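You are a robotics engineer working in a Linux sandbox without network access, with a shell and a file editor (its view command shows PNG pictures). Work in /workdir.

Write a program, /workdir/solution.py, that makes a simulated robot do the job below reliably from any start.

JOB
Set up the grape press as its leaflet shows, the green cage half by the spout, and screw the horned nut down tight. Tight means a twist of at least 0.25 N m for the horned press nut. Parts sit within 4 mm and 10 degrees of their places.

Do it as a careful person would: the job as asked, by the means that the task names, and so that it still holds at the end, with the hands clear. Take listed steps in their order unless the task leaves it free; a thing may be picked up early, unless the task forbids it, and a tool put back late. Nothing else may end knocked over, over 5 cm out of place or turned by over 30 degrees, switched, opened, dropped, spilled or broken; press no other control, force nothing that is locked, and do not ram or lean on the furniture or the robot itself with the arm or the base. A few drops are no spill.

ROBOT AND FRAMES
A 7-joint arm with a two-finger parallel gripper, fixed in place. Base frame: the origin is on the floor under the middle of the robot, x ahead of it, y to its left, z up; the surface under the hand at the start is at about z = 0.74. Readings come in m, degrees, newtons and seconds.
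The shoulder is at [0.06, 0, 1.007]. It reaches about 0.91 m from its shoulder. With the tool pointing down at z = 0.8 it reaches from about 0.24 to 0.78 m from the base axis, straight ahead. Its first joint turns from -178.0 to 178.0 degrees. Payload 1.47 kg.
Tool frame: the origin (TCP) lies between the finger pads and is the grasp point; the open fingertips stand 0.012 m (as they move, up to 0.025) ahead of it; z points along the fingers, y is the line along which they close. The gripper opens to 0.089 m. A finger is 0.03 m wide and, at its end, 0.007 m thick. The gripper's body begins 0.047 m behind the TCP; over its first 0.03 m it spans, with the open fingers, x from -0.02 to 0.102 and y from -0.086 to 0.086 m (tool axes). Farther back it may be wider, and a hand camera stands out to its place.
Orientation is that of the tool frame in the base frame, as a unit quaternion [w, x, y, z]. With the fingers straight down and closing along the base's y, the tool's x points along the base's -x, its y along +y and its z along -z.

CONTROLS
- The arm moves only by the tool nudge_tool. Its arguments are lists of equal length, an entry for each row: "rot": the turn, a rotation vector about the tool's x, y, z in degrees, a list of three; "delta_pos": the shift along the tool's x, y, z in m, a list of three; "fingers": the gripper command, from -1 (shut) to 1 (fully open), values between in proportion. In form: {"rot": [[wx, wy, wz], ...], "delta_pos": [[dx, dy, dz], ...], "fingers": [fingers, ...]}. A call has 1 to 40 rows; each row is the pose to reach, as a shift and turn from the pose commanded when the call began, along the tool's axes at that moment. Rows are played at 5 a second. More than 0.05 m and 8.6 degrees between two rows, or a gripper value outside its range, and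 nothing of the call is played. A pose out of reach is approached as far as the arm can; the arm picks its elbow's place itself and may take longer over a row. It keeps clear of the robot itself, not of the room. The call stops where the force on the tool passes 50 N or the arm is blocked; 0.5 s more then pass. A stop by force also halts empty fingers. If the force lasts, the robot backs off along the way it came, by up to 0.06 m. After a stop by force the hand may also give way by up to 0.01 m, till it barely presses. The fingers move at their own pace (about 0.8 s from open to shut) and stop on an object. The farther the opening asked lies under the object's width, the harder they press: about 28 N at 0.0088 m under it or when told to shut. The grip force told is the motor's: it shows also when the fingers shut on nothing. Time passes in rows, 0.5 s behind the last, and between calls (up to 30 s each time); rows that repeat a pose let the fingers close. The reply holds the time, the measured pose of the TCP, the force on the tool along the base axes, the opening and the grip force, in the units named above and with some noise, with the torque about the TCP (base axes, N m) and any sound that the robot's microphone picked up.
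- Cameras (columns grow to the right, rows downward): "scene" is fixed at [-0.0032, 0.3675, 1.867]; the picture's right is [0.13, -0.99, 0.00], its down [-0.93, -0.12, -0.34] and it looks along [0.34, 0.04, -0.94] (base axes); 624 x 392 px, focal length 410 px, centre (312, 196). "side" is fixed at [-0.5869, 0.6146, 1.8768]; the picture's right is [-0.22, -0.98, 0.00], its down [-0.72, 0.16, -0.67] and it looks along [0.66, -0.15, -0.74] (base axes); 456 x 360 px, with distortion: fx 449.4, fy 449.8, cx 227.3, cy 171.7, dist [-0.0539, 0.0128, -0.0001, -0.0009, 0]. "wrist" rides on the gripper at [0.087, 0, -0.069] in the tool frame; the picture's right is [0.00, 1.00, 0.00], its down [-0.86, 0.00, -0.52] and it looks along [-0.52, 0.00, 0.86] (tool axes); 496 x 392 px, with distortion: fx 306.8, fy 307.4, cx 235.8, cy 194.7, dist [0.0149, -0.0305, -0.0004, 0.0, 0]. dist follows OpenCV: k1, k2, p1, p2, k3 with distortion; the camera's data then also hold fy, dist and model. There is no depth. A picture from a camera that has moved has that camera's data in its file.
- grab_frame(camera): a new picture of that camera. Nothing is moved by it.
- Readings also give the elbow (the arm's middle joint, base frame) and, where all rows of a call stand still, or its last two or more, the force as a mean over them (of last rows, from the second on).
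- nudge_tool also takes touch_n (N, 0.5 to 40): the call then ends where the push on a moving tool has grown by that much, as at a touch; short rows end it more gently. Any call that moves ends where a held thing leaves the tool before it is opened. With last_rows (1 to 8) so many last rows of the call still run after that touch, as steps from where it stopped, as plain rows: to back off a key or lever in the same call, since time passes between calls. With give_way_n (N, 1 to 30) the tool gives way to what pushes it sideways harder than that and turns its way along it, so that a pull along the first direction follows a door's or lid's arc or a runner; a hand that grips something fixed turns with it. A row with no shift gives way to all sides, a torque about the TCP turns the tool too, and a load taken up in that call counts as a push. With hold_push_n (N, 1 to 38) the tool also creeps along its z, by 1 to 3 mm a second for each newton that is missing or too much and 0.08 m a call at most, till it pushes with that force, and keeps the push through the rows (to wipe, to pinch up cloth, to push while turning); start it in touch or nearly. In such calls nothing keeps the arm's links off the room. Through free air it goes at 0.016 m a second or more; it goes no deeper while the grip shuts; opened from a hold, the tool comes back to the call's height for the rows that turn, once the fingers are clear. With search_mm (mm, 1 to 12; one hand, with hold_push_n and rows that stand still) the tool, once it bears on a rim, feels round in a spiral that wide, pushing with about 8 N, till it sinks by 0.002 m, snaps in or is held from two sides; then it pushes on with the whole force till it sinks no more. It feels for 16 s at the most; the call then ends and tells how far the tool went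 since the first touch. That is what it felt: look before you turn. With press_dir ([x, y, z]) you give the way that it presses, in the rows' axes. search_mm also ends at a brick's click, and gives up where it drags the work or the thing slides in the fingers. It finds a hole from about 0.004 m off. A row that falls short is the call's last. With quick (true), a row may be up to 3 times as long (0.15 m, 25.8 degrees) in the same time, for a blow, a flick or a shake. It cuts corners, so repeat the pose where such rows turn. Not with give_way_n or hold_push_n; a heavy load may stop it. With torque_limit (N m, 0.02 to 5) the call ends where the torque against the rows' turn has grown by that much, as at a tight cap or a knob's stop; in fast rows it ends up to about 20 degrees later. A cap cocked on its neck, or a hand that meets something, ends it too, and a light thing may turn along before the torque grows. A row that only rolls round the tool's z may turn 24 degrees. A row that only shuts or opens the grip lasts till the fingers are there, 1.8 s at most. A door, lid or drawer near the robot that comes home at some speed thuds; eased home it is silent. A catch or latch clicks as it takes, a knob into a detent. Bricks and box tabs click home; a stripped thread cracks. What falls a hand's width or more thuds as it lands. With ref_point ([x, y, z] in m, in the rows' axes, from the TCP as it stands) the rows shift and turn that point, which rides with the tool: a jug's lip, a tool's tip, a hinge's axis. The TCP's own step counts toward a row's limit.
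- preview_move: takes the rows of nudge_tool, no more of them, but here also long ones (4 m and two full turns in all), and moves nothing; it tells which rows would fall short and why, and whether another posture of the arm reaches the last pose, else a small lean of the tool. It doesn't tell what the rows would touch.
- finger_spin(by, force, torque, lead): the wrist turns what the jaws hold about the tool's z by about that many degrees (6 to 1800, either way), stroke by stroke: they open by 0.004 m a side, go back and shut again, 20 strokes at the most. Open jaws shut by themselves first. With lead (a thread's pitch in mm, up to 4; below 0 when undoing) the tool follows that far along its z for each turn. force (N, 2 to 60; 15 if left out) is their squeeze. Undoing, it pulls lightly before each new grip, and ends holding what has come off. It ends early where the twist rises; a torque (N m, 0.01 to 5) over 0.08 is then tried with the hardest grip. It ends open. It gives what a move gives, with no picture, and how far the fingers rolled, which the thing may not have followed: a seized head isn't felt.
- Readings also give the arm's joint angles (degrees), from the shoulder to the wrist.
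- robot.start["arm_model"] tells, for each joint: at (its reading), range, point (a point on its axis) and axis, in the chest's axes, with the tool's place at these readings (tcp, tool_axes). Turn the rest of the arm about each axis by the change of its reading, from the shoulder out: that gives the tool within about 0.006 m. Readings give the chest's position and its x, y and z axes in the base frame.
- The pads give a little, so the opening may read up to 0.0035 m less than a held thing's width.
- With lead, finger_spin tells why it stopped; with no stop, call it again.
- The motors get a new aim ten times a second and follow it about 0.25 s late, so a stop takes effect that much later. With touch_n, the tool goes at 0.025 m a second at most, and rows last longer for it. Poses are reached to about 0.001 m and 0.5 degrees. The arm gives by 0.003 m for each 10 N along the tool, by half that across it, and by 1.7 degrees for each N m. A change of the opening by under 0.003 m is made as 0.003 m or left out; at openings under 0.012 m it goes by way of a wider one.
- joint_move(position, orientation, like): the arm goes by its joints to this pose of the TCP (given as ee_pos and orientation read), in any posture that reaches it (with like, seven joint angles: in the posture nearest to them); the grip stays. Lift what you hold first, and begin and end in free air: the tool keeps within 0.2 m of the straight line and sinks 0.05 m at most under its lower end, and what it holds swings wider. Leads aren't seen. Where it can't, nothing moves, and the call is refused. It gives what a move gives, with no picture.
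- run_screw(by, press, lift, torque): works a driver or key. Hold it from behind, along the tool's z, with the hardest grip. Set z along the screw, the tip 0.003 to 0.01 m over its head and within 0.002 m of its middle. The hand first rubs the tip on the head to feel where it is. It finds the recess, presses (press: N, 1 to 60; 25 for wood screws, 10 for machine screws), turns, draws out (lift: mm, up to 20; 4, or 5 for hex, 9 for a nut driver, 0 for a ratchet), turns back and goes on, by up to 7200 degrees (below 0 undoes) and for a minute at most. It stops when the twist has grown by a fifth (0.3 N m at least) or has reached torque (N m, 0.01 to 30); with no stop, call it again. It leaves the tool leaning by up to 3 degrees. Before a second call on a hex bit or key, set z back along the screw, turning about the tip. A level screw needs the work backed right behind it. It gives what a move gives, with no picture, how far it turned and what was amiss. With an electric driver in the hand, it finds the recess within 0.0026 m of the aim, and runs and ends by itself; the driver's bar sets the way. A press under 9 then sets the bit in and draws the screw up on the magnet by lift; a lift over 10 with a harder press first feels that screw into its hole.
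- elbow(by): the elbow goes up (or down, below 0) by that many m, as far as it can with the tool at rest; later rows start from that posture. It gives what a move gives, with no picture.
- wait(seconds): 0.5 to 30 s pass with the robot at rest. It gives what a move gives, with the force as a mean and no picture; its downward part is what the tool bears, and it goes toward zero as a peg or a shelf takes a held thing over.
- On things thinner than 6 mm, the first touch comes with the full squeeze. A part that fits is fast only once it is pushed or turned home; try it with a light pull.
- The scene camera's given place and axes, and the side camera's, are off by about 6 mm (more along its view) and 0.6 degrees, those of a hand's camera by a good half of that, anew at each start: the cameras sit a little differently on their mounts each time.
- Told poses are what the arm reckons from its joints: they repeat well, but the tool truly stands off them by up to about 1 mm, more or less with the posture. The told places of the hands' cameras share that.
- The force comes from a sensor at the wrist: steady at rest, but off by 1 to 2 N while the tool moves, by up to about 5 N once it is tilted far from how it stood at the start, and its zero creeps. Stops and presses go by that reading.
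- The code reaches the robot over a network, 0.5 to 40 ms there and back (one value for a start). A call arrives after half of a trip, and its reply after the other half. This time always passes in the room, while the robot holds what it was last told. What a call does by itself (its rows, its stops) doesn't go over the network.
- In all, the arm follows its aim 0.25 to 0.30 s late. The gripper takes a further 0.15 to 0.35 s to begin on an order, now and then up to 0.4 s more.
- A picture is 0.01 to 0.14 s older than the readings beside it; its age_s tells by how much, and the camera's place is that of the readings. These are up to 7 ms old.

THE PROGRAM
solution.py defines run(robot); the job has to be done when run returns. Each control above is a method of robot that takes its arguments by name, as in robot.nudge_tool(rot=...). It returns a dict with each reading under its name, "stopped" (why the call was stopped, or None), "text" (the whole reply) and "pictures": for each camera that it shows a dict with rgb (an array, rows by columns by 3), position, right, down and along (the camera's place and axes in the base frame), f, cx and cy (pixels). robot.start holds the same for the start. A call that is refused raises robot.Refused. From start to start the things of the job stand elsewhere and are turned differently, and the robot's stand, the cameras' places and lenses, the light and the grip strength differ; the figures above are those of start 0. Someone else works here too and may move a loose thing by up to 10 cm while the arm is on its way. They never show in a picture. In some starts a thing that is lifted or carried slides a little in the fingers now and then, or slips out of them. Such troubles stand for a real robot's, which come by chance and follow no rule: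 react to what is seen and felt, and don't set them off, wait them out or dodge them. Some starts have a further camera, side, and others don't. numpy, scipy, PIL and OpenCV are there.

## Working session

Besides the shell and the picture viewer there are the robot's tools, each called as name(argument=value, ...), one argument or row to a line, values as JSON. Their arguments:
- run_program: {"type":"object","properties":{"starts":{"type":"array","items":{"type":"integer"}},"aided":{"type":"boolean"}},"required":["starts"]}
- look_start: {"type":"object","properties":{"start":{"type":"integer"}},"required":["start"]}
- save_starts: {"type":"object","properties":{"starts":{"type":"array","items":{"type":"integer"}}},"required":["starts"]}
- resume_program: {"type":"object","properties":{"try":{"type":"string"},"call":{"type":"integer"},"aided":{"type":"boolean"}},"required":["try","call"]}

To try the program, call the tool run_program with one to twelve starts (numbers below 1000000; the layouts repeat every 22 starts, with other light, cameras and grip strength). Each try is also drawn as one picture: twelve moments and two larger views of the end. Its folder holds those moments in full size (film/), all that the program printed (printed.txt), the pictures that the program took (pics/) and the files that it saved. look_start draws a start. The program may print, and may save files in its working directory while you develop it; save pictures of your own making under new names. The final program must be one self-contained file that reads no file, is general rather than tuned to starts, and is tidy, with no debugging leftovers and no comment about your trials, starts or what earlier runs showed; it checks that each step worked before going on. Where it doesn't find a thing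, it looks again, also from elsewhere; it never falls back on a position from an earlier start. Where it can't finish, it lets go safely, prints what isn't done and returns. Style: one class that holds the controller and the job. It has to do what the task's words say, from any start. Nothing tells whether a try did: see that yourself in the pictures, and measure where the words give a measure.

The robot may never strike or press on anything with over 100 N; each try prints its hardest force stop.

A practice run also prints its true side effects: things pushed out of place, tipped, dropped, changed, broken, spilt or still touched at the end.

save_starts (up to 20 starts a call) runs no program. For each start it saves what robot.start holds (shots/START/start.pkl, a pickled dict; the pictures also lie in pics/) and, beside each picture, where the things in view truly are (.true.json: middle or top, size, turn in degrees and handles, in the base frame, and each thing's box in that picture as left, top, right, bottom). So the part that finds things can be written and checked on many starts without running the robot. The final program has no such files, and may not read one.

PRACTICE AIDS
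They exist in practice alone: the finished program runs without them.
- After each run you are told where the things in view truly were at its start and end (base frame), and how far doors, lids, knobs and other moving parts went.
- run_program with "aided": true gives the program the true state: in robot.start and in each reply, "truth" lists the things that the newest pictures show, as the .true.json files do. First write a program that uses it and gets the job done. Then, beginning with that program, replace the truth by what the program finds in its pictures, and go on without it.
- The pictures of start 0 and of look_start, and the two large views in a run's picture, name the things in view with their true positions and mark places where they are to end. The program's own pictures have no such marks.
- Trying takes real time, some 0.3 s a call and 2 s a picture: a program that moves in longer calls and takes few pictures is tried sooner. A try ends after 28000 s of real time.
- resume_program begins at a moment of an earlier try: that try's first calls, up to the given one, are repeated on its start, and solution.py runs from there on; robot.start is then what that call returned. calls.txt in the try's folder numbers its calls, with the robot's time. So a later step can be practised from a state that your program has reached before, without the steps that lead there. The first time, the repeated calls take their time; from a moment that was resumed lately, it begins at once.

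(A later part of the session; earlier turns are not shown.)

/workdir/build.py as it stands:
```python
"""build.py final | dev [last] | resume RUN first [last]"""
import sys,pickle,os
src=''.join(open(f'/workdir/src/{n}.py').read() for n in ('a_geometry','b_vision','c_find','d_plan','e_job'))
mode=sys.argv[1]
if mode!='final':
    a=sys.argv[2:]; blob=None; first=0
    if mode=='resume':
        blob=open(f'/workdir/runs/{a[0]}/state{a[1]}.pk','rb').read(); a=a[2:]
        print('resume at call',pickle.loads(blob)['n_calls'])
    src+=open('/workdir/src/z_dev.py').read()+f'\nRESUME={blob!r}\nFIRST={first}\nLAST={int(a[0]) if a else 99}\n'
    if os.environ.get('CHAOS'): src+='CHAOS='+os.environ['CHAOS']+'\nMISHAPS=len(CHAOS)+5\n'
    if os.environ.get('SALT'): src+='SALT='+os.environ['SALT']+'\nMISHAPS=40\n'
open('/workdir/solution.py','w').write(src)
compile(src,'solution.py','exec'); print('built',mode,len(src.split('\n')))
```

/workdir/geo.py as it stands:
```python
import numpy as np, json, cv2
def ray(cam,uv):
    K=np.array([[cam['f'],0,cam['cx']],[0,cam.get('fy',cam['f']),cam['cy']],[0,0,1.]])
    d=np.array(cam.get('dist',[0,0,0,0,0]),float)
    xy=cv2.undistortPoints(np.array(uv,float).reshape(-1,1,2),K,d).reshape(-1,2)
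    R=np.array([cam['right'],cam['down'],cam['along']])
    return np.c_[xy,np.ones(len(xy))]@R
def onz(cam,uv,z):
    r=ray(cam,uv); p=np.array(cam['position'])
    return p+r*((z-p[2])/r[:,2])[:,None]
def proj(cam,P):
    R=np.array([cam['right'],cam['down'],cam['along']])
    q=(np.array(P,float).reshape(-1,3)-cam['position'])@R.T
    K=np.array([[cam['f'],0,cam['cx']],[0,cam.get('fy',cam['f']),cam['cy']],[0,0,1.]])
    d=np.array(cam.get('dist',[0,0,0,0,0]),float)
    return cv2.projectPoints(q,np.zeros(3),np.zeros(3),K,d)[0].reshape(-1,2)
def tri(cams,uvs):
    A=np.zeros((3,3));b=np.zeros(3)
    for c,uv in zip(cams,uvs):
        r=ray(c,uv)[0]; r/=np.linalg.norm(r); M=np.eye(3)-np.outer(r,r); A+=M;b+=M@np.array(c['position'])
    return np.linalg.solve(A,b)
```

```bash
cd /workdir && cat src/z_dev.py; cat sm.py; cat lg.sh; cat t4.py; cat hb.py; cat ed.py; nproc
```

```text
# ======== development wrapper (not part of the final program) ========
import pickle, time, os, traceback, warnings
warnings.simplefilter('ignore')
np.set_printoptions(suppress=True, linewidth=200, precision=2)
_log = open('log.txt', 'w')
def log(*a): __import__('builtins').print(*a, file=_log, flush=True)
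_fit_edges = fit_edges
BEFORE = []; COUNT = Counter(); ERRORS = []; FITS = []; VERBOSE = False
def fit_edges(sights, poses, spread, reaches=(6, 4, 3, 2, 2)):
    f = _fit_edges(sights, poses, spread, reaches)
    FITS.append((sights, poses(f.x), f))
    return f
def _name(model):
    return next((k for k, v in SHAPES.items() if v is model), '?')
def _draw(view, items, f=2):
    im = (255 * (view.raw[..., ::-1] / 255.) ** 0.75).astype(np.uint8)
    im = cv2.resize(im, None, fx=f, fy=f, interpolation=cv2.INTER_CUBIC)
    for s, T, o in items:
        e = visible_edges(view, s, T, o)
        if not len(e): continue
        uv, n, off, w = search_edges(view, e, T, 2)
        for p, a, b in zip(uv, off, w):
            cv2.circle(im, tuple(int(round(c * 16)) for c in (p + .5) * f - .5), 14, (0, 255, 0) if abs(a) < 0.9 and b > 0.4 else (255, 0, 255), -1, cv2.LINE_AA, 4)
    return im
_make_view = make_view
def make_view(picture, tcp=None, opening=None):
    v = _make_view(picture, tcp, opening); v.raw = picture['rgb']; v.picture = dict(picture); return v

class Dev(PressJob):
    moments = []; n_calls = 0; n_pic = 0; last_view = None
    def rel(self, T):
        P = self.press.pose if self.press else np.eye(4)
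        U = inv(P) @ T
        return '[%.1f %.1f %.1f|%.1f %.1f %.1f]' % (*(U[:3,3]/MM), *Rotation.from_matrix(U[:3,:3]).as_euler('ZYX',degrees=True))
    def call(self, control, **a):
        w0 = self.width
        self.n_calls += 1
        s = super().call(control, **a)
        self.n_calls -= s == 'refused'
        r = self.reading
        if control == 'wait': self.moments = self.moments[-20:] + [r['moment'][2]]
        opt = {k: v for k, v in a.items() if k not in ('rot', 'delta_pos', 'fingers', 'position', 'orientation', 'like', 'seconds')}
        if (control != 'wait' and (self.fingers < OPEN or control != 'joint_move') and (VERBOSE or norm(r['contact_force']) > 3.5 or abs(self.width - w0) > 1 and self.fingers == 0)) or s:
            log(f"  {self.n_calls} {control[:5]}{len(a.get('rot',[]))} t{r['time_s']} {self.rel(self.tool)} F{r['contact_force']} w{self.width:.1f}", *[f'{k}={v}' for k, v in opt.items()], ('STOP ' + s[:60]) if s else '')
        return s
    def flush(self):
        v = self.last_view
        if v is not None:
            items = [(m, T, c, f.mean) for sights, poses, f in FITS[-30:] for (w, m, c), T in zip(sights, poses) if w is v]
            items = [a[:3] for a in items if not any(b[0] is a[0] and b[3] > a[3] and norm(b[1][:3,3] - a[1][:3,3]) < .012 for b in items)]
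            cv2.imwrite(f'p{self.n_pic:03d}.jpg', _draw(v, items), [1, 88])
        FITS.clear()
    def snap(self):
        self.flush()
        v = super().snap(); self.n_calls += 1; self.n_pic += 1; self.last_view = v
        state = dict(v.picture, tcp=self.reading['ee_pos'], q=self.reading['orientation'], width=self.reading['gripper_width'], mount=self.mount,
                     things=[(t.name, t.pose) for t in self.things], held=self.held and (self.held.name, self.held.in_hand, self.held.way.pads))
        pickle.dump(state, open(f'p{self.n_pic:03d}.pkl', 'wb'))
        log(f'  pic {self.n_pic}')
        return v
    def mark(self, name, a):
        k = len(STEPS) if name == 'screw_down' else next((k for k, t in enumerate(STEPS) if a and t is a[0]), 'r')
        if k != 'r' and k >= LAST: raise KeyboardInterrupt
        log(f'=== step {k} after call {self.n_calls}')
        for tag in ([k] if not os.path.exists(f'state{k}.pk') else []) + [f'c{self.n_calls}']:
            pickle.dump(dict(self.state(), upset=k == 'r'), open(f'state{tag}.pk', 'wb'))
    def state(self):
        return dict(fingers=self.fingers, mount=self.mount, table=self.table, press=self.press, things=self.things, held=self.held, aim=self.aim, area=self.area, tight=self.tight, slots=self.slots, focus=self.focus, n_calls=self.n_calls, n_pic=self.n_pic)

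def _wrap(name, quiet=False):
    inner = getattr(PressJob, name)
    def outer(self, *a, **k):
        t = time.process_time(); n = len(FITS)
        if name in ('fit_in', 'screw_down', 'recover'): self.mark(name, a)
        if name == 'recover': BEFORE[:] = [t.pose for t in self.loose()]
        if name == 'fit_in':
            COUNT[id(a[0])] += 1
            if COUNT[id(a[0])] > 8: skip(self, a[0], 'too many tries'); return
        if not quiet: log(f'> {name}', *[getattr(x, 'label', getattr(x, 'name', '')) for x in a])
        try:
            r = inner(self, *a, **k)
        except RuntimeError as e:
            log(f'! {name}: {e}')
            if name == 'fit_in':
                ERRORS.append(str(e))
                if 'dropped' not in str(e) and (ERRORS[-4:] == [str(e)] * 4 or ERRORS[-2:] == [str(e)] * 2 and ('no way' in str(e) or 'not found' in str(e))): skip(self, a[0], e)
            raise
        REPORT.get(name, lambda *x: None)(self, a, r)
        if time.process_time() - t > 3 and name not in ('fit_in',): log(f'  ({name} took {time.process_time()-t:.1f}s cpu)')
        return r
    setattr(Dev, name, outer)
def _fits(n): return ' | '.join(f'{_name(s[0][1])} {f.mean:.2f} n{f.count.sum()} {f.x[:6]}' for s, p, f in FITS[-n:])
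def _things(self):
    for t in self.things: log('   ', t.name, self.rel(t.pose), t.task.label if t.task else '')
REPORT = dict(
    calibrate=lambda s, a, r: log('  press', s.press.pose[:3, 3] / MM, heading(s.press.pose[:, 0]).round(2), 'mount', untwist(inv(CAMERA) @ s.mount), FITS[-1][2].support),
    survey=lambda s, a, r: (_things(s), log('  missing', s.missing())),
    plan=lambda s, a, r: log('  plan', r and f'{r.pick.thing.name} {s.rel(r.pick.thing.pose)} lean {180-tilt(r.pick.pose):.0f} app {r.pick.approach} pads {untwist(r.pick.way.pads)[:3]} {Rotation.from_matrix(r.pick.way.pads[:3,:3]).as_euler("ZYX",degrees=True)[:2]} tcp {untwist(r.pick.way.tool)[2]:.1f} open {r.pick.opening} cost {getattr(r,"cost",-1):.1f} seat {s.rel(r.seat)}'),
    inspect=lambda s, a, r: log('  fits', '[', max(f.mean for _,_,f in FITS[-10:-1]).__round__(2), ']', _fits(1), 'inhand', untwist(inv(inv(s.held.way.tool)@s.held.way.pads)@s.held.in_hand@s.held.way.pads).round(1), '-> held', s.rel(s.held.pose)),
    grasp=lambda s, a, r: log('  grasp', _fits(1)),
    check_seated=lambda s, a, r: log('  to do', len(s.to_do())),
    recover=lambda s, a, r: log('# now', *[f'{t.name}{s.rel(t.pose)}' for t in s.loose() if not any(abs(t.pose - p).max() < .03 and norm((t.pose - p)[:3, 3]) < .006 for p in BEFORE)], 'todo', len(PressJob.to_do(s)), *s.missing()),
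    take_nut=lambda s, a, r: log('  nut', s.rel(next(t for t in s.things if t.name == 'nut').pose), np.array([f.mean for _,_,f in FITS[-7:]])),
    tighten=lambda s, a, r: log('  tighten', r, a[1], s.moments[-14:]),
    turn=lambda s, a, r: a[1] > 2 and log('  turn', round(a[1]), a[2], s.rel(s.tool), s.reading['contact_force'], s.reading['moment'], s.reading['joint angles'][6], r and r[:30]),
    carry=lambda s, a, r: None,
    refit=lambda s, a, r: (len(a[1]) == 1 or getattr(a[0], 'task', None) and r.mean < 0.55) and log('  refit', _fits(1), '->', s.rel(r.pose)),
)
for _n in ('calibrate', 'survey', 'plan', 'grasp', 'lift', 'put', 'release', 'fit_in', 'recover', 'screw_down', 'let_go'): _wrap(_n)
for _n in ('inspect', 'refit', 'carry', 'take_nut', 'turn', 'tighten', 'check_seated'): _wrap(_n, True)
def _glide(self, goals, *a, **k):
    if len(goals) > 1:
        P = np.array([(inv(self.press.pose) @ g @ self.held.in_hand)[:3, 3] / MM for g in goals]) if self.held else np.zeros((1, 3))
        log('  way', len(goals), ' '.join('%d,%d,%d' % tuple(p) for p in P[np.linspace(0, len(P) - 1, 8).astype(int)]))
    return PressJob.glide(self, goals, *a, **k)
Dev.glide = _glide

_hunt = hunt
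def hunt(name, views, things, centre, guesses):
    F = _hunt(name, views, things, centre, guesses); m = SHAPES[name].middle
    if not F: return F
    second = next((f for f in F if norm(apply(f.pose, m) - apply(F[0].pose, m)) > .012), F[-1])
    log(f'  hunt {name} {F[0].proof:.2f} ({F[0].mean:.2f}; next {second.proof:.2f}) at', JOB.rel(F[0].pose), 'pics', JOB.n_pic, 'centre', (apply(inv(JOB.press.pose), centre) / MM)[:2].round())
    FITS.append(([(v, SHAPES[name], []) for v in views], [inv(v.pose) @ F[0].pose for v in views], F[0]))
    return F
CHAOS = {}; SALT = None; SKIPPED = set()
def skip(job, task, e):
    k = next(k for k, t in enumerate(STEPS) if t is task)
    print(f'gave up {k}: {e}'); log(f'# GAVE UP {k}'); ERRORS.append('')
    if SALT is None: raise KeyboardInterrupt
    SKIPPED.update({10: (10, 11, 12, 13), 11: (11, 12, 13)}.get(k, (k,)) if k in (0, 1, 10, 11, 12, 13) else [j for j in range(k, 17) if not 10 <= j <= 13])
    for t in job.strays() + [t for t in job.loose() if t.name == task.name and not job.racked(t)]:
        if t.name in KINDS: KINDS[t.name].count -= 1; t.name = 'junk'
    for n in job.missing(): KINDS[n].count -= 1
def to_do(self):
    todo = [t for t in PressJob.to_do(self) if not any(t is STEPS[k] for k in SKIPPED)]
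    if not todo and (SKIPPED or SALT is not None and SALT % 2): raise KeyboardInterrupt
    return todo
Dev.to_do = to_do
_print = print
def print(*a):
    if not str(a[0]).startswith('Looking'): _print(*a)
def _play(self, poses, **o):
    k = next(k for k, t in enumerate(STEPS) if t is self.to_do()[0]) if self.held and self.to_do() else None
    if getattr(self, 'carrying', 0) and k in CHAOS:
        n = min(37, max(1, int(len(poses) * CHAOS.pop(k))))
        keep = self.fingers
        rows = np.array([untwist(inv(self.aim) @ p) for p in poses[:n + 3]])
        f = [-1.0] * n + [float(2 * min(OPEN, self.width + 8) / OPEN - 1)] * 3
        name = self.held.name; self.focus = apply(poses[n - 1] @ self.held.in_hand, self.held.shape.middle)
        log('# DROP', name, JOB.rel(poses[n - 1] @ self.held.in_hand)); self.held = None
        self.call('nudge_tool', rot=rows[:, 3:].tolist(), delta_pos=(rows[:, :3] * MM).tolist(), fingers=f[:len(rows)])
        self.aim = self.tool; self.fingers = min(OPEN, self.width)
        raise RuntimeError(f'dropped {name}')
    return PressJob.play(self, poses, **o)
Dev.play = _play
_carry = Dev.carry
def carry(self, goal):
    self.carrying = 1
    try: return _carry(self, goal)
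    finally: self.carrying = 0
Dev.carry = carry

def restore(job, blob):
    job.focus = None
    vars(job).update(pickle.loads(blob))
    for t in job.things + [job.held] * bool(job.held):
        if t.name in SHAPES: t.shape = SHAPES[t.name]
        if hasattr(t, 'loose'):
            t.task = None if t.loose or t.name not in RESTS else min((k for k in STEPS if k.name == t.name), key=lambda k: norm((job.press.pose @ k.seat - t.pose)[:3, 3]) + norm(apply(job.press.pose @ k.seat, t.shape.middle) - apply(t.pose, t.shape.middle)))
            del t.loose
        elif t.task: t.task = min((k for k in STEPS if k.name == t.name), key=lambda k: norm(k.seat - t.task.seat))

def run(robot):
    global JOB
    JOB = job = Dev(robot)
    if SALT is not None:
        rng = np.random.default_rng(SALT + int(robot.start['pictures']['wrist']['rgb'].sum()))
        CHAOS.update({k: rng.uniform(0.05, 0.98) for k in range(17) if rng.random() < (0.3 if 4 <= k <= 9 else 0.6)})
    try:
        if RESUME:
            restore(job, RESUME)
            if job.focus is None: job.focus = job.aim[:3, 3]
            if getattr(job, 'upset', False): job.recover()
            job.work(); job.let_go()
            print('to do', len(job.to_do()), 'tight', job.tight)
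        else:
            job.run()
    except KeyboardInterrupt:
        pass
    except RuntimeError as e:
        print('failed:', e)
    finally:
        log('=== step end'); _things(job)
        job.flush()
"""sm.py RUNNUMBER: compact summary"""
import sys,glob,re
for d in sorted(glob.glob(f'/workdir/runs/{sys.argv[1]}_start*'),key=lambda d:int(d.split('start')[-1])):
    L=open(d+'/log.txt').read().split('\n'); step='-'; out=[]; last=0; err=''; pic=0; at=0; shown=None; catch=0
    def put(s):
        global shown
        if shown!=step: out.append(f'\n  s{step}'); shown=step
        out.append(s)
    for l in L:
        if l.startswith('=== step') and l.split()[2] not in('r','end'): step=l.split()[2]; last=0; at=l.split()[-1]
        if l.startswith('> grasp'): last=0; catch=0
        if l.startswith('  pic'): pic=l.split()[1]
        if re.search('touch_n=[568] STOP',l):
            catch+=1
            if catch in(1,4,10): put(f'catch{catch}')
        m=re.search(r'inhand \[(.*?)\]',l)
        if m:
            v=[float(x) for x in m.group(1).split()]
            n=sum(x*x for x in v[:3])**.5
            if abs(n-last)>3.5 or max(map(abs,v[3:]))>5 and not last: put(f'slide{n:.0f}/{max(map(abs,v[3:])):.0f}')
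            last=n
        if l.startswith('! ') and l.split(': ',1)[1]!=err:
            err=l.split(': ',1)[1]
            if 'dropped' not in err: put(f'@{at} p{pic} '+l[2:80].replace('the ',''))
        if l.startswith('> fit_in'): err=''
        if l.startswith('# '): put(f'@{at} '*('DROP' in l)+re.sub(r'(\d)\.\d\b',r'\1',l[2:150]).replace('-0 ','0 ').replace(' 0 0]',']').replace(' 0 -0]',']')+';')
        if l.startswith('  missing') and '[]' not in l: put(l.strip())
        if l.startswith('  plan') and 'cost -1' in l: put('staged:'+l.split()[1])
    print(d.split('/')[-1],'last step',step,*out)
#!/bin/bash
# lg.sh RUN [from-step] [to-step]
awk -v a="=== step ${2:-0} " -v b="=== step ${3:-999} " 'index($0,a)==1{p=1} index($0,b)==1{p=0} p' /workdir/runs/$1/log.txt | grep -v "  pic\|^> \(plan\|lift\|grasp\|release\|put\)" | cut -c1-${W:-190}
import pickle,sys,os,time
os.chdir('/tmp')
src=''.join(open(f'/workdir/src/{n}.py').read() for n in ('a_geometry','b_vision','c_find','d_plan','e_job','z_dev'))
exec(src); LAST=99
def log(*a): print(*a)
class R: pass
def job(run,k):
    global JOB
    r=R(); r.start=pickle.load(open(f'/workdir/shots/{int(run.split("start")[1])%22}/start.pkl','rb'))
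    JOB=j=Dev(r); restore(j,open(f'/workdir/runs/{run}/state{k}.pk','rb').read())
    return j
def pics(run,a,b):
    V=[]
    for k in range(a,b+1):
        d=pickle.load(open(f'/workdir/runs/{run}/p{k:03d}.pkl','rb')); v=make_view(d,d['tcp'],d['width']/MM); v.pose=v.tool@d['mount']; V.append(v)
    return V
exec(open('/workdir/t4.py').read())
B=[('032_start12','c42',17,'strainer',164,343),('032_start12','c570',110,'black',-84,-121),('032_start13','c265',56,'block',57,-63),('032_start14','c228',49,'board',-94,105),
('032_start15','c181',41,'board',-88,91),('032_start15','c368',77,'black',-103,-129),('032_start15','c453',96,'green',56,-27),('032_start14','c648',138,'pin',174,39),('032_start14','c648',142,'pin',-90,-170),('032_start14','c648',142,'pin',130,330),
('032_start12','c737',149,'ring',184,-53),('032_start12','c799',160,'nut',170,-238),('032_start12','c674',138,'plate',115,-126),('032_start14','c395',88,'green',69,-108),('032_start14','c165',38,'sleeve',39,44)]
for i,(run,k,a,name,x,y) in enumerate(B):
    if sys.argv[1:] and str(i) not in sys.argv[1:]: continue
    j=job(run,k); V=pics(run,a,a+3+(10 if a==142 else 0))
    things=[Bag(name=n,pose=p,shape=SHAPES.get(n) or next(t.shape for t in j.things if t.name==n) if n!='junk' else None) for n,p in pickle.load(open(f'/workdir/runs/{run}/p{a:03d}.pkl','rb'))['things'] if n!='junk']
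    if a==142: things=[t for t in things if not(t.name=='pin' and tilt(t.pose)>20)]
    t=time.time(); F=_hunt(name,V,things,apply(j.press.pose,[x*MM,y*MM,0]),[j.press.pose@t.seat for t in j.to_do() if t.name==name][:1]); m=SHAPES[name].middle
    S=[]
    for f in F:
        if all(abs(apply(f.pose,SHAPES[name].points[::40])-apply(g.pose,SHAPES[name].points[::40])).max()>.012 for g in S): S.append(f)
    print(i,name,'%.0fs'%(time.time()-t),*['%.2f(m%.2f )%s'%(f.proof,f.mean,__import__('re').sub(r'\.\d','',j.rel(f.pose))) for f in S[:2]])
class Ed:
    def __init__(s,n): s.p=f'/workdir/src/{n}.py'; s.s=open(s.p).read()
    def rep(s,a,b):
        assert s.s.count(a)==1,(s.s.count(a),a)
        s.s=s.s.replace(a,b); s.save()
    def fn(s,start,end,new):
        assert s.s.count(start)==1,(s.s.count(start),start)
        a=s.s.index(start); b=s.s.index(end,a+1); s.s=s.s[:a]+new+s.s[b:]; s.save()
    def save(s): open(s.p,'w').write(s.s)
2
```

```bash
cd /workdir && cp -r src src_bak4 && python3 build.py final
```

```text
built final 1802
```

run_program(
  starts=[20],
)

```text
start 20: the program ran to its end; ended at 1563 s after 799 calls; force stops 0; side effects: none; picture: runs/034_start20/film.png
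truly, at the start (base frame, m): black-banded cage half middle [0.284, 0.734, 0.781], turned -51.0 degrees; green-banded cage half middle [0.174, 0.573, 0.781], turned -42.0 degrees; half-moon board middle [0.531, 0.387, 0.756], turned -52.0 degrees; half-moon board middle [0.66, 0.254, 0.756], turned -48.0 degrees; press block middle [0.327, 0.283, 0.752], turned 48.0 degrees; press block middle [0.475, 0.239, 0.752], turned 37.0 degrees; press block middle [0.51, 0.194, 0.752], turned 53.0 degrees; press block middle [0.57, 0.178, 0.752], turned 45.0 degrees; press block middle [0.612, 0.142, 0.752], turned 38.0 degrees; press block middle [0.703, 0.152, 0.752], turned 47.0 degrees; spindle sleeve middle [0.381, 0.209, 0.77], turned -40.0 degrees; red pressure plate middle [0.098, 0.472, 0.75], turned -18.0 degrees; brass thrust ring middle [0.159, 0.351, 0.744], turned -53.0 degrees; cage pin middle [0.428, 0.144, 0.779], turned -45.0 degrees; cage pin middle [0.459, 0.114, 0.779], turned -45.0 degrees; brass spout strainer middle [0.495, 0.078, 0.775], turned 45.0 degrees
truly, at the end (base frame, m): black-banded cage half middle [0.4, 0.473, 0.817], turned 135.0 degrees; green-banded cage half middle [0.348, 0.42, 0.817], turned -45.0 degrees; half-moon board middle [0.399, 0.471, 0.792], turned -45.0 degrees; half-moon board middle [0.35, 0.421, 0.792], turned 135.0 degrees; press block middle [0.394, 0.425, 0.85], turned 48.0 degrees; press block middle [0.397, 0.426, 0.802], turned -139.0 degrees; press block middle [0.355, 0.466, 0.802], turned -140.0 degrees; press block middle [0.394, 0.465, 0.826], turned 134.0 degrees; press block middle [0.356, 0.427, 0.826], turned 134.0 degrees; press block middle [0.357, 0.465, 0.85], turned -137.0 degrees; spindle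 sleeve middle [0.376, 0.445, 0.806], turned -55.0 degrees; red pressure plate middle [0.374, 0.447, 0.872], turned -47.0 degrees; brass thrust ring middle [0.375, 0.446, 0.886], turned -70.0 degrees; cage pin middle [0.442, 0.378, 0.833], turned -180.0 degrees; cage pin middle [0.306, 0.514, 0.833], turned 45.0 degrees; brass spout strainer middle [0.292, 0.362, 0.795], turned 135.0 degrees
Looking again: the hand did not get to its place (stopped in row 9: the force on the tool changed by as much as was asked; the commanded pose now lies on the row's line, as far along as the tool got).
The press is set up and tight.
```

```bash
cd /workdir && python3 build.py dev
```

```text
built dev 2003
```

run_program(
  starts=[21,24,29,33,34,35,36,37],
)

```text
start 21: the program ran to its end; ended at 1717 s after 883 calls; force stops 0; side effects: none; picture: runs/035_start21/film.png
truly, at the start (base frame, m): black-banded cage half middle [0.288, 0.754, 0.781], turned -56.0 degrees; green-banded cage half middle [0.196, 0.634, 0.781], turned -53.0 degrees; half-moon board middle [0.586, 0.372, 0.756], turned -51.0 degrees; half-moon board middle [0.724, 0.206, 0.756], turned -37.0 degrees; press block middle [0.428, 0.285, 0.752], turned 49.0 degrees; press block middle [0.467, 0.24, 0.752], turned 26.0 degrees; press block middle [0.533, 0.214, 0.752], turned 40.0 degrees; press block middle [0.551, 0.151, 0.752], turned 47.0 degrees; press block middle [0.619, 0.14, 0.752], turned 46.0 degrees; press block middle [0.599, 0.039, 0.752], turned 36.0 degrees; spindle sleeve middle [0.342, 0.3, 0.77], turned -63.0 degrees; red pressure plate middle [0.129, 0.491, 0.75], turned -30.0 degrees; brass thrust ring middle [0.192, 0.374, 0.744], turned -62.0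 degrees; cage pin middle [0.428, 0.144, 0.779], turned -45.0 degrees; cage pin middle [0.459, 0.114, 0.779], turned -45.0 degrees; brass spout strainer middle [0.495, 0.078, 0.775], turned 45.0 degrees
truly, at the end (base frame, m): black-banded cage half middle [0.4, 0.472, 0.817], turned 135.0 degrees; green-banded cage half middle [0.348, 0.42, 0.817], turned -45.0 degrees; half-moon board middle [0.4, 0.47, 0.792], turned -45.0 degrees; half-moon board middle [0.351, 0.419, 0.792], turned 136.0 degrees; press block middle [0.397, 0.425, 0.802], turned 41.0 degrees; press block middle [0.355, 0.466, 0.802], turned -140.0 degrees; press block middle [0.396, 0.464, 0.826], turned -48.0 degrees; press block middle [0.357, 0.428, 0.826], turned 132.0 degrees; press block middle [0.357, 0.467, 0.85], turned -140.0 degrees; press block middle [0.393, 0.425, 0.85], turned -139.0 degrees; spindle sleeve middle [0.375, 0.446, 0.806], turned -33.0 degrees; red pressure plate middle [0.375, 0.447, 0.871], turned -50.0 degrees; brass thrust ring middle [0.375, 0.446, 0.886], turned -68.0 degrees; cage pin middle [0.443, 0.378, 0.833], turned -179.0 degrees; cage pin middle [0.307, 0.513, 0.833], turned 75.0 degrees; brass spout strainer middle [0.291, 0.361, 0.796], turned -45.0 degrees
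The press is set up and tight.

start 24: the program ran to its end; ended at 1543 s after 828 calls; force stops 0; side effects: none; picture: runs/035_start24/film.png
truly, at the start (base frame, m): black-banded cage half middle [0.309, 0.763, 0.781], turned -73.0 degrees; green-banded cage half middle [0.157, 0.641, 0.781], turned -56.0 degrees; half-moon board middle [0.535, 0.421, 0.756], turned -38.0 degrees; half-moon board middle [0.697, 0.214, 0.756], turned -56.0 degrees; press block middle [0.424, 0.3, 0.752], turned 59.0 degrees; press block middle [0.477, 0.244, 0.752], turned 43.0 degrees; press block middle [0.552, 0.236, 0.752], turned 49.0 degrees; press block middle [0.572, 0.179, 0.752], turned 51.0 degrees; press block middle [0.592, 0.124, 0.752], turned 55.0 degrees; press block middle [0.616, 0.04, 0.752], turned 39.0 degrees; spindle sleeve middle [0.295, 0.22, 0.77], turned -67.0 degrees; red pressure plate middle [0.113, 0.505, 0.75], turned -54.0 degrees; brass thrust ring middle [0.222, 0.399, 0.744], turned -75.0 degrees; cage pin middle [0.428, 0.144, 0.779], turned -45.0 degrees; cage pin middle [0.459, 0.114, 0.779], turned -45.0 degrees; brass spout strainer middle [0.495, 0.078, 0.775], turned 45.0 degrees
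truly, at the end (base frame, m): black-banded cage half middle [0.401, 0.472, 0.817], turned 135.0 degrees; green-banded cage half middle [0.348, 0.419, 0.817], turned -45.0 degrees; half-moon board middle [0.399, 0.471, 0.792], turned -46.0 degrees; half-moon board middle [0.351, 0.42, 0.792], turned 135.0 degrees; press block middle [0.396, 0.425, 0.802], turned -139.0 degrees; press block middle [0.354, 0.465, 0.802], turned -139.0 degrees; press block middle [0.392, 0.464, 0.826], turned 135.0 degrees; press block middle [0.358, 0.424, 0.826], turned -45.0 degrees; press block middle [0.355, 0.463, 0.85], turned 45.0 degrees; press block middle [0.394, 0.426, 0.85], turned 45.0 degrees; spindle sleeve middle [0.375, 0.446, 0.806], turned -37.0 degrees; red pressure plate middle [0.375, 0.445, 0.872], turned 135.0 degrees; brass thrust ring middle [0.376, 0.445, 0.886], turned 150.0 degrees; cage pin middle [0.442, 0.377, 0.833], turned -180.0 degrees; cage pin middle [0.306, 0.513, 0.833], turned -15.0 degrees; brass spout strainer middle [0.291, 0.361, 0.795], turned 135.0 degrees
The press is set up and tight.

start 29: the program ran to its end; ended at 1805 s after 951 calls; force stops 0; side effects: none; picture: runs/035_start29/film.png
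truly, at the start (base frame, m): black-banded cage half middle [0.617, 0.223, 0.781], turned -96.0 degrees; green-banded cage half middle [0.48, 0.252, 0.781], turned -100.0 degrees; half-moon board middle [0.613, -0.157, 0.756], turned -90.0 degrees; half-moon board middle [0.654, -0.402, 0.756], turned -84.0 degrees; press block middle [0.401, -0.139, 0.752], turned -23.0 degrees; press block middle [0.489, -0.199, 0.752], turned 2.0 degrees; press block middle [0.469, -0.261, 0.752], turned 13.0 degrees; press block middle [0.51, -0.321, 0.752], turned 0.0 degrees; press block middle [0.459, -0.382, 0.752], turned 5.0 degrees; press block middle [0.405, -0.457, 0.752], turned 37.0 degrees; spindle sleeve middle [0.309, -0.095, 0.77], turned -61.0 degrees; red pressure plate middle [0.332, 0.205, 0.75], turned -99.0 degrees; brass thrust ring middle [0.416, 0.073, 0.744], turned -116.0 degrees; cage pin middle [0.355, -0.251, 0.779], turned -90.0 degrees; cage pin middle [0.355, -0.294, 0.779], turned -90.0 degrees; brass spout strainer middle [0.355, -0.345, 0.775], turned 0.0 degrees
truly, at the end (base frame, m): black-banded cage half middle [0.568, 0.001, 0.817], turned 90.0 degrees; green-banded cage half middle [0.494, 0.001, 0.817], turned -90.0 degrees; half-moon board middle [0.565, 0.001, 0.792], turned -90.0 degrees; half-moon board middle [0.496, 0.001, 0.792], turned 90.0 degrees; press block middle [0.532, 0.028, 0.802], turned 4.0 degrees; press block middle [0.531, -0.028, 0.802], turned -4.0 degrees; press block middle [0.558, 0.0, 0.826], turned 90.0 degrees; press block middle [0.504, 0.001, 0.826], turned -91.0 degrees; press block middle [0.532, 0.027, 0.85], turned -2.0 degrees; press block middle [0.53, -0.026, 0.85], turned -2.0 degrees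; spindle sleeve middle [0.529, 0.0, 0.806], turned -76.0 degrees; red pressure plate middle [0.531, 0.0, 0.872], turned -92.0 degrees; brass thrust ring middle [0.531, 0.0, 0.886], turned 61.0 degrees; cage pin middle [0.531, -0.094, 0.833], turned 136.0 degrees; cage pin middle [0.53, 0.097, 0.833], turned 89.0 degrees; brass spout strainer middle [0.411, 0.0, 0.796], turned -90.0 degrees
The press is set up and tight.

start 33: the program ran to its end; ended at 1523 s after 789 calls; force stops 0; side effects: none; picture: runs/035_start33/film.png
truly, at the start (base frame, m): black-banded cage half middle [0.276, 0.688, 0.781], turned -60.0 degrees; green-banded cage half middle [0.152, 0.613, 0.781], turned -40.0 degrees; half-moon board middle [0.575, 0.383, 0.756], turned -75.0 degrees; half-moon board middle [0.71, 0.239, 0.756], turned -48.0 degrees; press block middle [0.441, 0.313, 0.752], turned 64.0 degrees; press block middle [0.497, 0.267, 0.752], turned 45.0 degrees; press block middle [0.516, 0.214, 0.752], turned 52.0 degrees; press block middle [0.555, 0.18, 0.752], turned 38.0 degrees; press block middle [0.626, 0.161, 0.752], turned 35.0 degrees; press block middle [0.589, 0.012, 0.752], turned 33.0 degrees; spindle sleeve middle [0.378, 0.229, 0.77], turned -41.0 degrees; red pressure plate middle [0.076, 0.45, 0.75], turned -51.0 degrees; brass thrust ring middle [0.222, 0.364, 0.744], turned -32.0 degrees; cage pin middle [0.428, 0.144, 0.779], turned -45.0 degrees; cage pin middle [0.459, 0.114, 0.779], turned -45.0 degrees; brass spout strainer middle [0.495, 0.078, 0.775], turned 45.0 degrees
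truly, at the end (base frame, m): black-banded cage half middle [0.4, 0.472, 0.817], turned 135.0 degrees; green-banded cage half middle [0.348, 0.42, 0.817], turned -45.0 degrees; half-moon board middle [0.4, 0.47, 0.792], turned -45.0 degrees; half-moon board middle [0.351, 0.421, 0.792], turned 135.0 degrees; press block middle [0.397, 0.425, 0.802], turned -139.0 degrees; press block middle [0.356, 0.467, 0.802], turned 49.0 degrees; press block middle [0.392, 0.465, 0.826], turned 135.0 degrees; press block middle [0.357, 0.426, 0.826], turned 135.0 degrees; press block middle [0.356, 0.464, 0.85], turned -135.0 degrees; press block middle [0.395, 0.426, 0.85], turned 46.0 degrees; spindle sleeve middle [0.376, 0.446, 0.806], turned -41.0 degrees; red pressure plate middle [0.375, 0.445, 0.872], turned 136.0 degrees; brass thrust ring middle [0.376, 0.445, 0.886], turned -107.0 degrees; cage pin middle [0.443, 0.377, 0.833], turned 180.0 degrees; cage pin middle [0.307, 0.513, 0.833], turned 120.0 degrees; brass spout strainer middle [0.292, 0.363, 0.795], turned -45.0 degrees
The press is set up and tight.

start 34: the program ran to its end; ended at 1772 s after 949 calls; force stops 0; side effects: none; picture: runs/035_start34/film.png
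truly, at the start (base frame, m): black-banded cage half middle [0.272, 0.655, 0.781], turned -45.0 degrees; green-banded cage half middle [0.144, 0.602, 0.781], turned -48.0 degrees; half-moon board middle [0.606, 0.399, 0.756], turned -64.0 degrees; half-moon board middle [0.779, 0.317, 0.756], turned -65.0 degrees; press block middle [0.449, 0.312, 0.752], turned 51.0 degrees; press block middle [0.455, 0.25, 0.752], turned 45.0 degrees; press block middle [0.535, 0.26, 0.752], turned 44.0 degrees; press block middle [0.562, 0.179, 0.752], turned 39.0 degrees; press block middle [0.621, 0.144, 0.752], turned 43.0 degrees; press block middle [0.743, 0.157, 0.752], turned 49.0 degrees; spindle sleeve middle [0.325, 0.183, 0.77], turned -45.0 degrees; red pressure plate middle [0.233, 0.436, 0.75], turned -58.0 degrees; brass thrust ring middle [0.174, 0.341, 0.744], turned -65.0 degrees; cage pin middle [0.428, 0.144, 0.779], turned -45.0 degrees; cage pin middle [0.459, 0.114, 0.779], turned -45.0 degrees; brass spout strainer middle [0.495, 0.078, 0.775], turned 45.0 degrees
truly, at the end (base frame, m): black-banded cage half middle [0.401, 0.47, 0.817], turned 134.0 degrees; green-banded cage half middle [0.349, 0.419, 0.817], turned -45.0 degrees; half-moon board middle [0.399, 0.471, 0.792], turned -45.0 degrees; half-moon board middle [0.35, 0.422, 0.792], turned 135.0 degrees; press block middle [0.356, 0.467, 0.802], turned -131.0 degrees; press block middle [0.396, 0.426, 0.802], turned -139.0 degrees; press block middle [0.395, 0.464, 0.826], turned -45.0 degrees; press block middle [0.355, 0.428, 0.826], turned 134.0 degrees; press block middle [0.358, 0.467, 0.85], turned 44.0 degrees; press block middle [0.394, 0.427, 0.85], turned -136.0 degrees;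 spindle sleeve middle [0.376, 0.446, 0.806], turned -165.0 degrees; red pressure plate middle [0.376, 0.446, 0.872], turned -47.0 degrees; brass thrust ring middle [0.376, 0.446, 0.886], turned -7.0 degrees; cage pin middle [0.442, 0.376, 0.833], turned -179.0 degrees; cage pin middle [0.307, 0.514, 0.833], turned -150.0 degrees; brass spout strainer middle [0.291, 0.361, 0.795], turned 135.0 degrees
The press is set up and tight.

start 35: the program ran to its end; ended at 1547 s after 799 calls; force stops 0; side effects: none; picture: runs/035_start35/film.png
truly, at the start (base frame, m): black-banded cage half middle [0.298, 0.647, 0.781], turned -55.0 degrees; green-banded cage half middle [0.155, 0.571, 0.781], turned -38.0 degrees; half-moon board middle [0.538, 0.436, 0.756], turned -68.0 degrees; half-moon board middle [0.688, 0.304, 0.756], turned -69.0 degrees; press block middle [0.272, 0.301, 0.752], turned 73.0 degrees; press block middle [0.437, 0.276, 0.752], turned 59.0 degrees; press block middle [0.531, 0.254, 0.752], turned 41.0 degrees; press block middle [0.581, 0.221, 0.752], turned 41.0 degrees; press block middle [0.617, 0.162, 0.752], turned 25.0 degrees; press block middle [0.731, 0.147, 0.752], turned 31.0 degrees; spindle sleeve middle [0.308, 0.2, 0.77], turned -25.0 degrees; red pressure plate middle [0.08, 0.468, 0.75], turned -16.0 degrees; brass thrust ring middle [0.221, 0.412, 0.744], turned -12.0 degrees; cage pin middle [0.428, 0.144, 0.779], turned -45.0 degrees; cage pin middle [0.459, 0.114, 0.779], turned -45.0 degrees; brass spout strainer middle [0.495, 0.078, 0.775], turned 45.0 degrees
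truly, at the end (base frame, m): black-banded cage half middle [0.401, 0.472, 0.817], turned 135.0 degrees; green-banded cage half middle [0.349, 0.419, 0.817], turned -45.0 degrees; half-moon board middle [0.399, 0.47, 0.792], turned -45.0 degrees; half-moon board middle [0.351, 0.421, 0.792], turned 135.0 degrees; press block middle [0.354, 0.465, 0.802], turned 41.0 degrees; press block middle [0.396, 0.426, 0.802], turned 41.0 degrees; press block middle [0.394, 0.465, 0.826], turned 134.0 degrees; press block middle [0.357, 0.425, 0.826], turned -46.0 degrees; press block middle [0.358, 0.466, 0.85], turned 44.0 degrees; press block middle [0.394, 0.427, 0.85], turned -137.0 degrees; spindle sleeve middle [0.376, 0.446, 0.806], turned -10.0 degrees; red pressure plate middle [0.375, 0.445, 0.871], turned 133.0 degrees; brass thrust ring middle [0.375, 0.445, 0.886], turned -165.0 degrees; cage pin middle [0.442, 0.377, 0.833], turned -180.0 degrees; cage pin middle [0.307, 0.513, 0.833], turned -45.0 degrees; brass spout strainer middle [0.292, 0.363, 0.795], turned 135.0 degrees
The press is set up and tight.

start 36: the program ran to its end; ended at 1496 s after 790 calls; force stops 0; side effects: none; picture: runs/035_start36/film.png
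truly, at the start (base frame, m): black-banded cage half middle [0.324, 0.65, 0.781], turned -26.0 degrees; green-banded cage half middle [0.144, 0.569, 0.781], turned -44.0 degrees; half-moon board middle [0.536, 0.42, 0.756], turned -31.0 degrees; half-moon board middle [0.728, 0.208, 0.756], turned -39.0 degrees; press block middle [0.42, 0.298, 0.752], turned 55.0 degrees; press block middle [0.49, 0.259, 0.752], turned 36.0 degrees; press block middle [0.522, 0.204, 0.752], turned 52.0 degrees; press block middle [0.555, 0.165, 0.752], turned 52.0 degrees; press block middle [0.617, 0.292, 0.752], turned 36.0 degrees; press block middle [0.631, 0.1, 0.752], turned 32.0 degrees; spindle sleeve middle [0.316, 0.205, 0.77], turned -13.0 degrees; red pressure plate middle [0.091, 0.451, 0.75], turned -44.0 degrees; brass thrust ring middle [0.223, 0.421, 0.744], turned -15.0 degrees; cage pin middle [0.428, 0.144, 0.779], turned -45.0 degrees; cage pin middle [0.459, 0.114, 0.779], turned -45.0 degrees; brass spout strainer middle [0.495, 0.078, 0.775], turned 45.0 degrees
truly, at the end (base frame, m): black-banded cage half middle [0.401, 0.471, 0.817], turned 135.0 degrees; green-banded cage half middle [0.349, 0.42, 0.817], turned -45.0 degrees; half-moon board middle [0.399, 0.47, 0.792], turned -45.0 degrees; half-moon board middle [0.351, 0.42, 0.792], turned 135.0 degrees; press block middle [0.397, 0.426, 0.802], turned -139.0 degrees; press block middle [0.394, 0.465, 0.826], turned 136.0 degrees; press block middle [0.353, 0.464, 0.802], turned -139.0 degrees; press block middle [0.357, 0.464, 0.85], turned 46.0 degrees; press block middle [0.358, 0.424, 0.826], turned 135.0 degrees; press block middle [0.396, 0.427, 0.85], turned 46.0 degrees; spindle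 sleeve middle [0.376, 0.446, 0.806], turned 17.0 degrees; red pressure plate middle [0.375, 0.444, 0.872], turned 136.0 degrees; brass thrust ring middle [0.375, 0.445, 0.886], turned -104.0 degrees; cage pin middle [0.443, 0.377, 0.833], turned -180.0 degrees; cage pin middle [0.307, 0.514, 0.833], turned 45.0 degrees; brass spout strainer middle [0.29, 0.362, 0.795], turned -45.0 degrees
The press is set up and tight.

start 37: the program ran to its end; ended at 1623 s after 830 calls; force stops 0; side effects: none; picture: runs/035_start37/film.png
truly, at the start (base frame, m): black-banded cage half middle [0.284, 0.683, 0.781], turned -56.0 degrees; green-banded cage half middle [0.178, 0.568, 0.781], turned -38.0 degrees; half-moon board middle [0.567, 0.419, 0.756], turned -46.0 degrees; half-moon board middle [0.745, 0.288, 0.756], turned -77.0 degrees; press block middle [0.466, 0.363, 0.752], turned 63.0 degrees; press block middle [0.503, 0.305, 0.752], turned 43.0 degrees; press block middle [0.493, 0.218, 0.752], turned 52.0 degrees; press block middle [0.544, 0.168, 0.752], turned 48.0 degrees; press block middle [0.626, 0.159, 0.752], turned 32.0 degrees; press block middle [0.707, 0.119, 0.752], turned 82.0 degrees; spindle sleeve middle [0.353, 0.256, 0.77], turned -11.0 degrees; red pressure plate middle [0.069, 0.48, 0.75], turned -45.0 degrees; brass thrust ring middle [0.184, 0.396, 0.744], turned -21.0 degrees; cage pin middle [0.428, 0.144, 0.779], turned -45.0 degrees; cage pin middle [0.459, 0.114, 0.779], turned -45.0 degrees; brass spout strainer middle [0.495, 0.078, 0.775], turned 45.0 degrees
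truly, at the end (base frame, m): black-banded cage half middle [0.401, 0.472, 0.817], turned 135.0 degrees; green-banded cage half middle [0.348, 0.42, 0.817], turned -45.0 degrees; half-moon board middle [0.4, 0.471, 0.792], turned -45.0 degrees; half-moon board middle [0.35, 0.421, 0.792], turned 135.0 degrees; press block middle [0.392, 0.426, 0.85], turned -138.0 degrees; press block middle [0.397, 0.426, 0.802], turned 41.0 degrees; press block middle [0.356, 0.467, 0.802], turned 48.0 degrees; press block middle [0.395, 0.466, 0.826], turned 132.0 degrees; press block middle [0.355, 0.429, 0.826], turned -47.0 degrees; press block middle [0.358, 0.467, 0.85], turned 41.0 degrees; spindle sleeve middle [0.376, 0.446, 0.806], turned 4.0 degrees; red pressure plate middle [0.375, 0.447, 0.872], turned -49.0 degrees; brass thrust ring middle [0.375, 0.447, 0.886], turned -10.0 degrees; cage pin middle [0.443, 0.377, 0.833], turned 180.0 degrees; cage pin middle [0.307, 0.513, 0.833], turned 105.0 degrees; brass spout strainer middle [0.292, 0.362, 0.795], turned -45.0 degrees
The press is set up and tight.
```

```bash
cd /workdir && python3 sm.py 035
```

```text
035_start21 last step 17 
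  s3 slide5/1 
  s6 catch1 @235 p48 grasp: hand did not get to its place (stopped in row 7: force on t now block[-32 255 0|175] todo 11; 
  s8 @319 p64 carry: block slipped out of fingers now block[26 306 0|-177] todo 9; 
  s13 catch1 
  s16 slide4/0
035_start24 last step 17 
  s10 @354 p70 grasp: black does not lie in fingers as it should now todo 7;
035_start29 last step 17 
  s1 catch1 @73 p26 put: sleeve did not go down to its seat now sleeve[220 95 0|179] todo 16; catch1 
  s7 @352 p69 grasp: fingers closed to 0 mm on block now block[80 328 0|179] todo 10; 
  s15 staged:ring
035_start33 last step 17
035_start34 last step 17 
  s3 staged:board @136 p31 grasp: fingers closed to 0 mm on board now board[-233 324 0|156] todo 14; staged:board 
  s12 catch1 catch4 
  s13 catch1 
  s14 staged:plate
035_start35 last step 17
035_start36 last step 17
035_start37 last step 17 
  s3 staged:board
```

View /workdir/runs/035_start37/film.png

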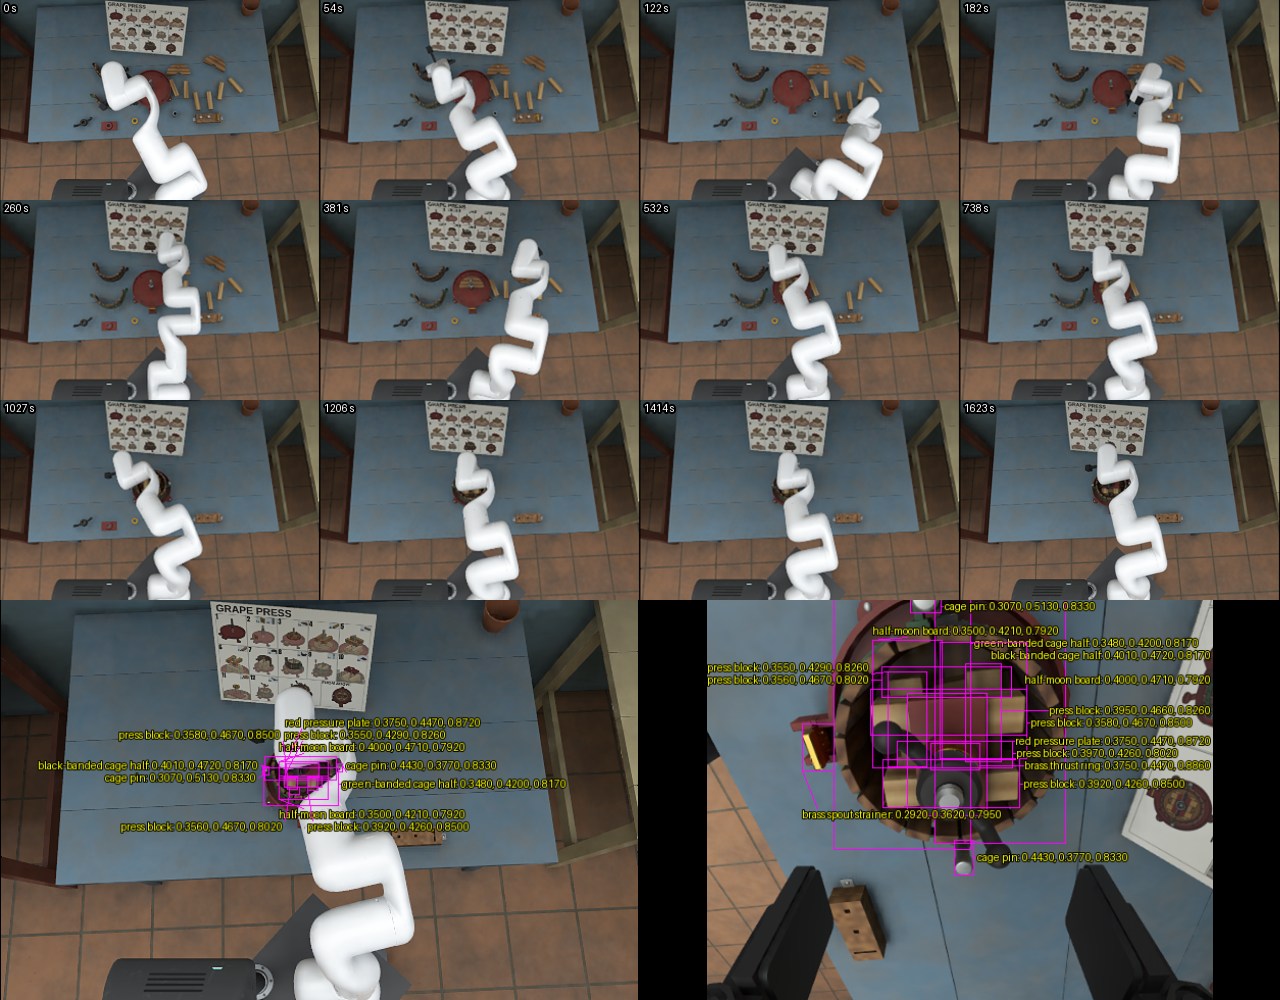

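```bash
cd /workdir && cat leaf.py; ls -la v | head -60; cat mos.py
```

```text
from geo import *
import pickle
cams=[pickle.load(open(f'runs/007_start7/leaf{k}.pkl','rb')) for k in range(4)]
# plane through SIFT triangulation
sift=cv2.SIFT_create()
F=[sift.detectAndCompute(cv2.resize(cv2.cvtColor(c['rgb'],cv2.COLOR_RGB2GRAY),None,fx=2,fy=2,interpolation=cv2.INTER_CUBIC),None) for c in cams]
pts=[]
for a,b in [(0,2),(0,3),(1,3),(2,3)]:
    for m,n in cv2.BFMatcher().knnMatch(F[a][1],F[b][1],k=2):
        if m.distance<0.6*n.distance:
            u=(np.array(F[a][0][m.queryIdx].pt)-.5)/2;v=(np.array(F[b][0][m.trainIdx].pt)-.5)/2
            P=tri([cams[a],cams[b]],[u,v])
            if np.linalg.norm(proj(cams[a],P)[0]-u)<2 and 0.68<P[0]<0.9 and P[2]>0.745 and b==3: pts.append(P)
pts=np.array(pts);print(len(pts))
for _ in range(3):
    m=pts.mean(0);n=np.linalg.svd(pts-m)[2][2];e=(pts-m)@n;pts=pts[abs(e)<2*e.std()]
n*=-np.sign(n[0]);print(m,n,e.std())
r=np.cross([0,0,1],n);r/=np.linalg.norm(r);u=np.cross(n,r)
out=[]
for c,uv in [(cams[2],(241,177)),(cams[1],(242,190))]:
    d=ray(c,[uv])[0];C=c['position']+d*((m-c['position'])@n)/(d@n)
    s=0.00008;g=(np.arange(1000)-500)*s
    X,Y=np.meshgrid(g,-g)
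    uv=proj(c,C+X.ravel()[:,None]*r+Y.ravel()[:,None]*u).reshape(1000,1000,2).astype(np.float32)
    o=cv2.remap(c['rgb'],uv[...,0],uv[...,1],cv2.INTER_LANCZOS4)
    out.append(np.clip(o*1.6,0,255).astype(np.uint8))
cv2.imwrite('v/a.png',np.hstack(out)[...,::-1])
total 20816
drwxr-xr-x  2 agent agent    4096 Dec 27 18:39 .
drwxr-xr-x 12 agent agent    4096 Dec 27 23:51 ..
-rw-r--r--  1 agent agent 1926277 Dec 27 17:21 1.png
-rw-r--r--  1 agent agent  929168 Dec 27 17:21 2.png
-rw-r--r--  1 agent agent  759122 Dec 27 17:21 3.png
-rw-r--r--  1 agent agent  860532 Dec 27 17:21 4.png
-rw-r--r--  1 agent agent  699696 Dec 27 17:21 5.png
-rw-r--r--  1 agent agent  748729 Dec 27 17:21 6.png
-rw-r--r--  1 agent agent  996200 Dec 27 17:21 7.png
-rw-r--r--  1 agent agent  516801 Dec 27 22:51 a.png
-rw-r--r--  1 agent agent 3305187 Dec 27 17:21 b.png
-rw-r--r--  1 agent agent 3277564 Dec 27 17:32 base.png
-rw-r--r--  1 agent agent 1479988 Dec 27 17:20 c.png
-rw-r--r--  1 agent agent 3863638 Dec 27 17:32 leaf.png
-rw-r--r--  1 agent agent     933 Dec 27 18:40 o.txt
-rw-r--r--  1 agent agent  738091 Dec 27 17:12 o17.png
-rw-r--r--  1 agent agent 1168460 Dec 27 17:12 o7.png
"""mos.py out cols scale file..."""
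import sys,cv2,numpy as np
out,cols,sc=sys.argv[1],int(sys.argv[2]),float(sys.argv[3])
ims=[]
for f in sys.argv[4:]:
    box=None
    if ':' in f: f,b=f.split(':'); box=[int(x) for x in b.split(',')]
    r,p=f.split('/'); im=cv2.imread(f'/workdir/runs/{r}/p{int(p):03d}.jpg')
    if box: im=im[box[1]:box[3],box[0]:box[2]]
    im=cv2.resize(im,None,fx=sc,fy=sc,interpolation=cv2.INTER_AREA); cv2.putText(im,f,(4,14),0,0.45,(0,255,255),1); ims.append(im)
while len(ims)%cols: ims.append(ims[0]*0)
cv2.imwrite(out,np.vstack([np.hstack(ims[k:k+cols]) for k in range(0,len(ims),cols)]))
```

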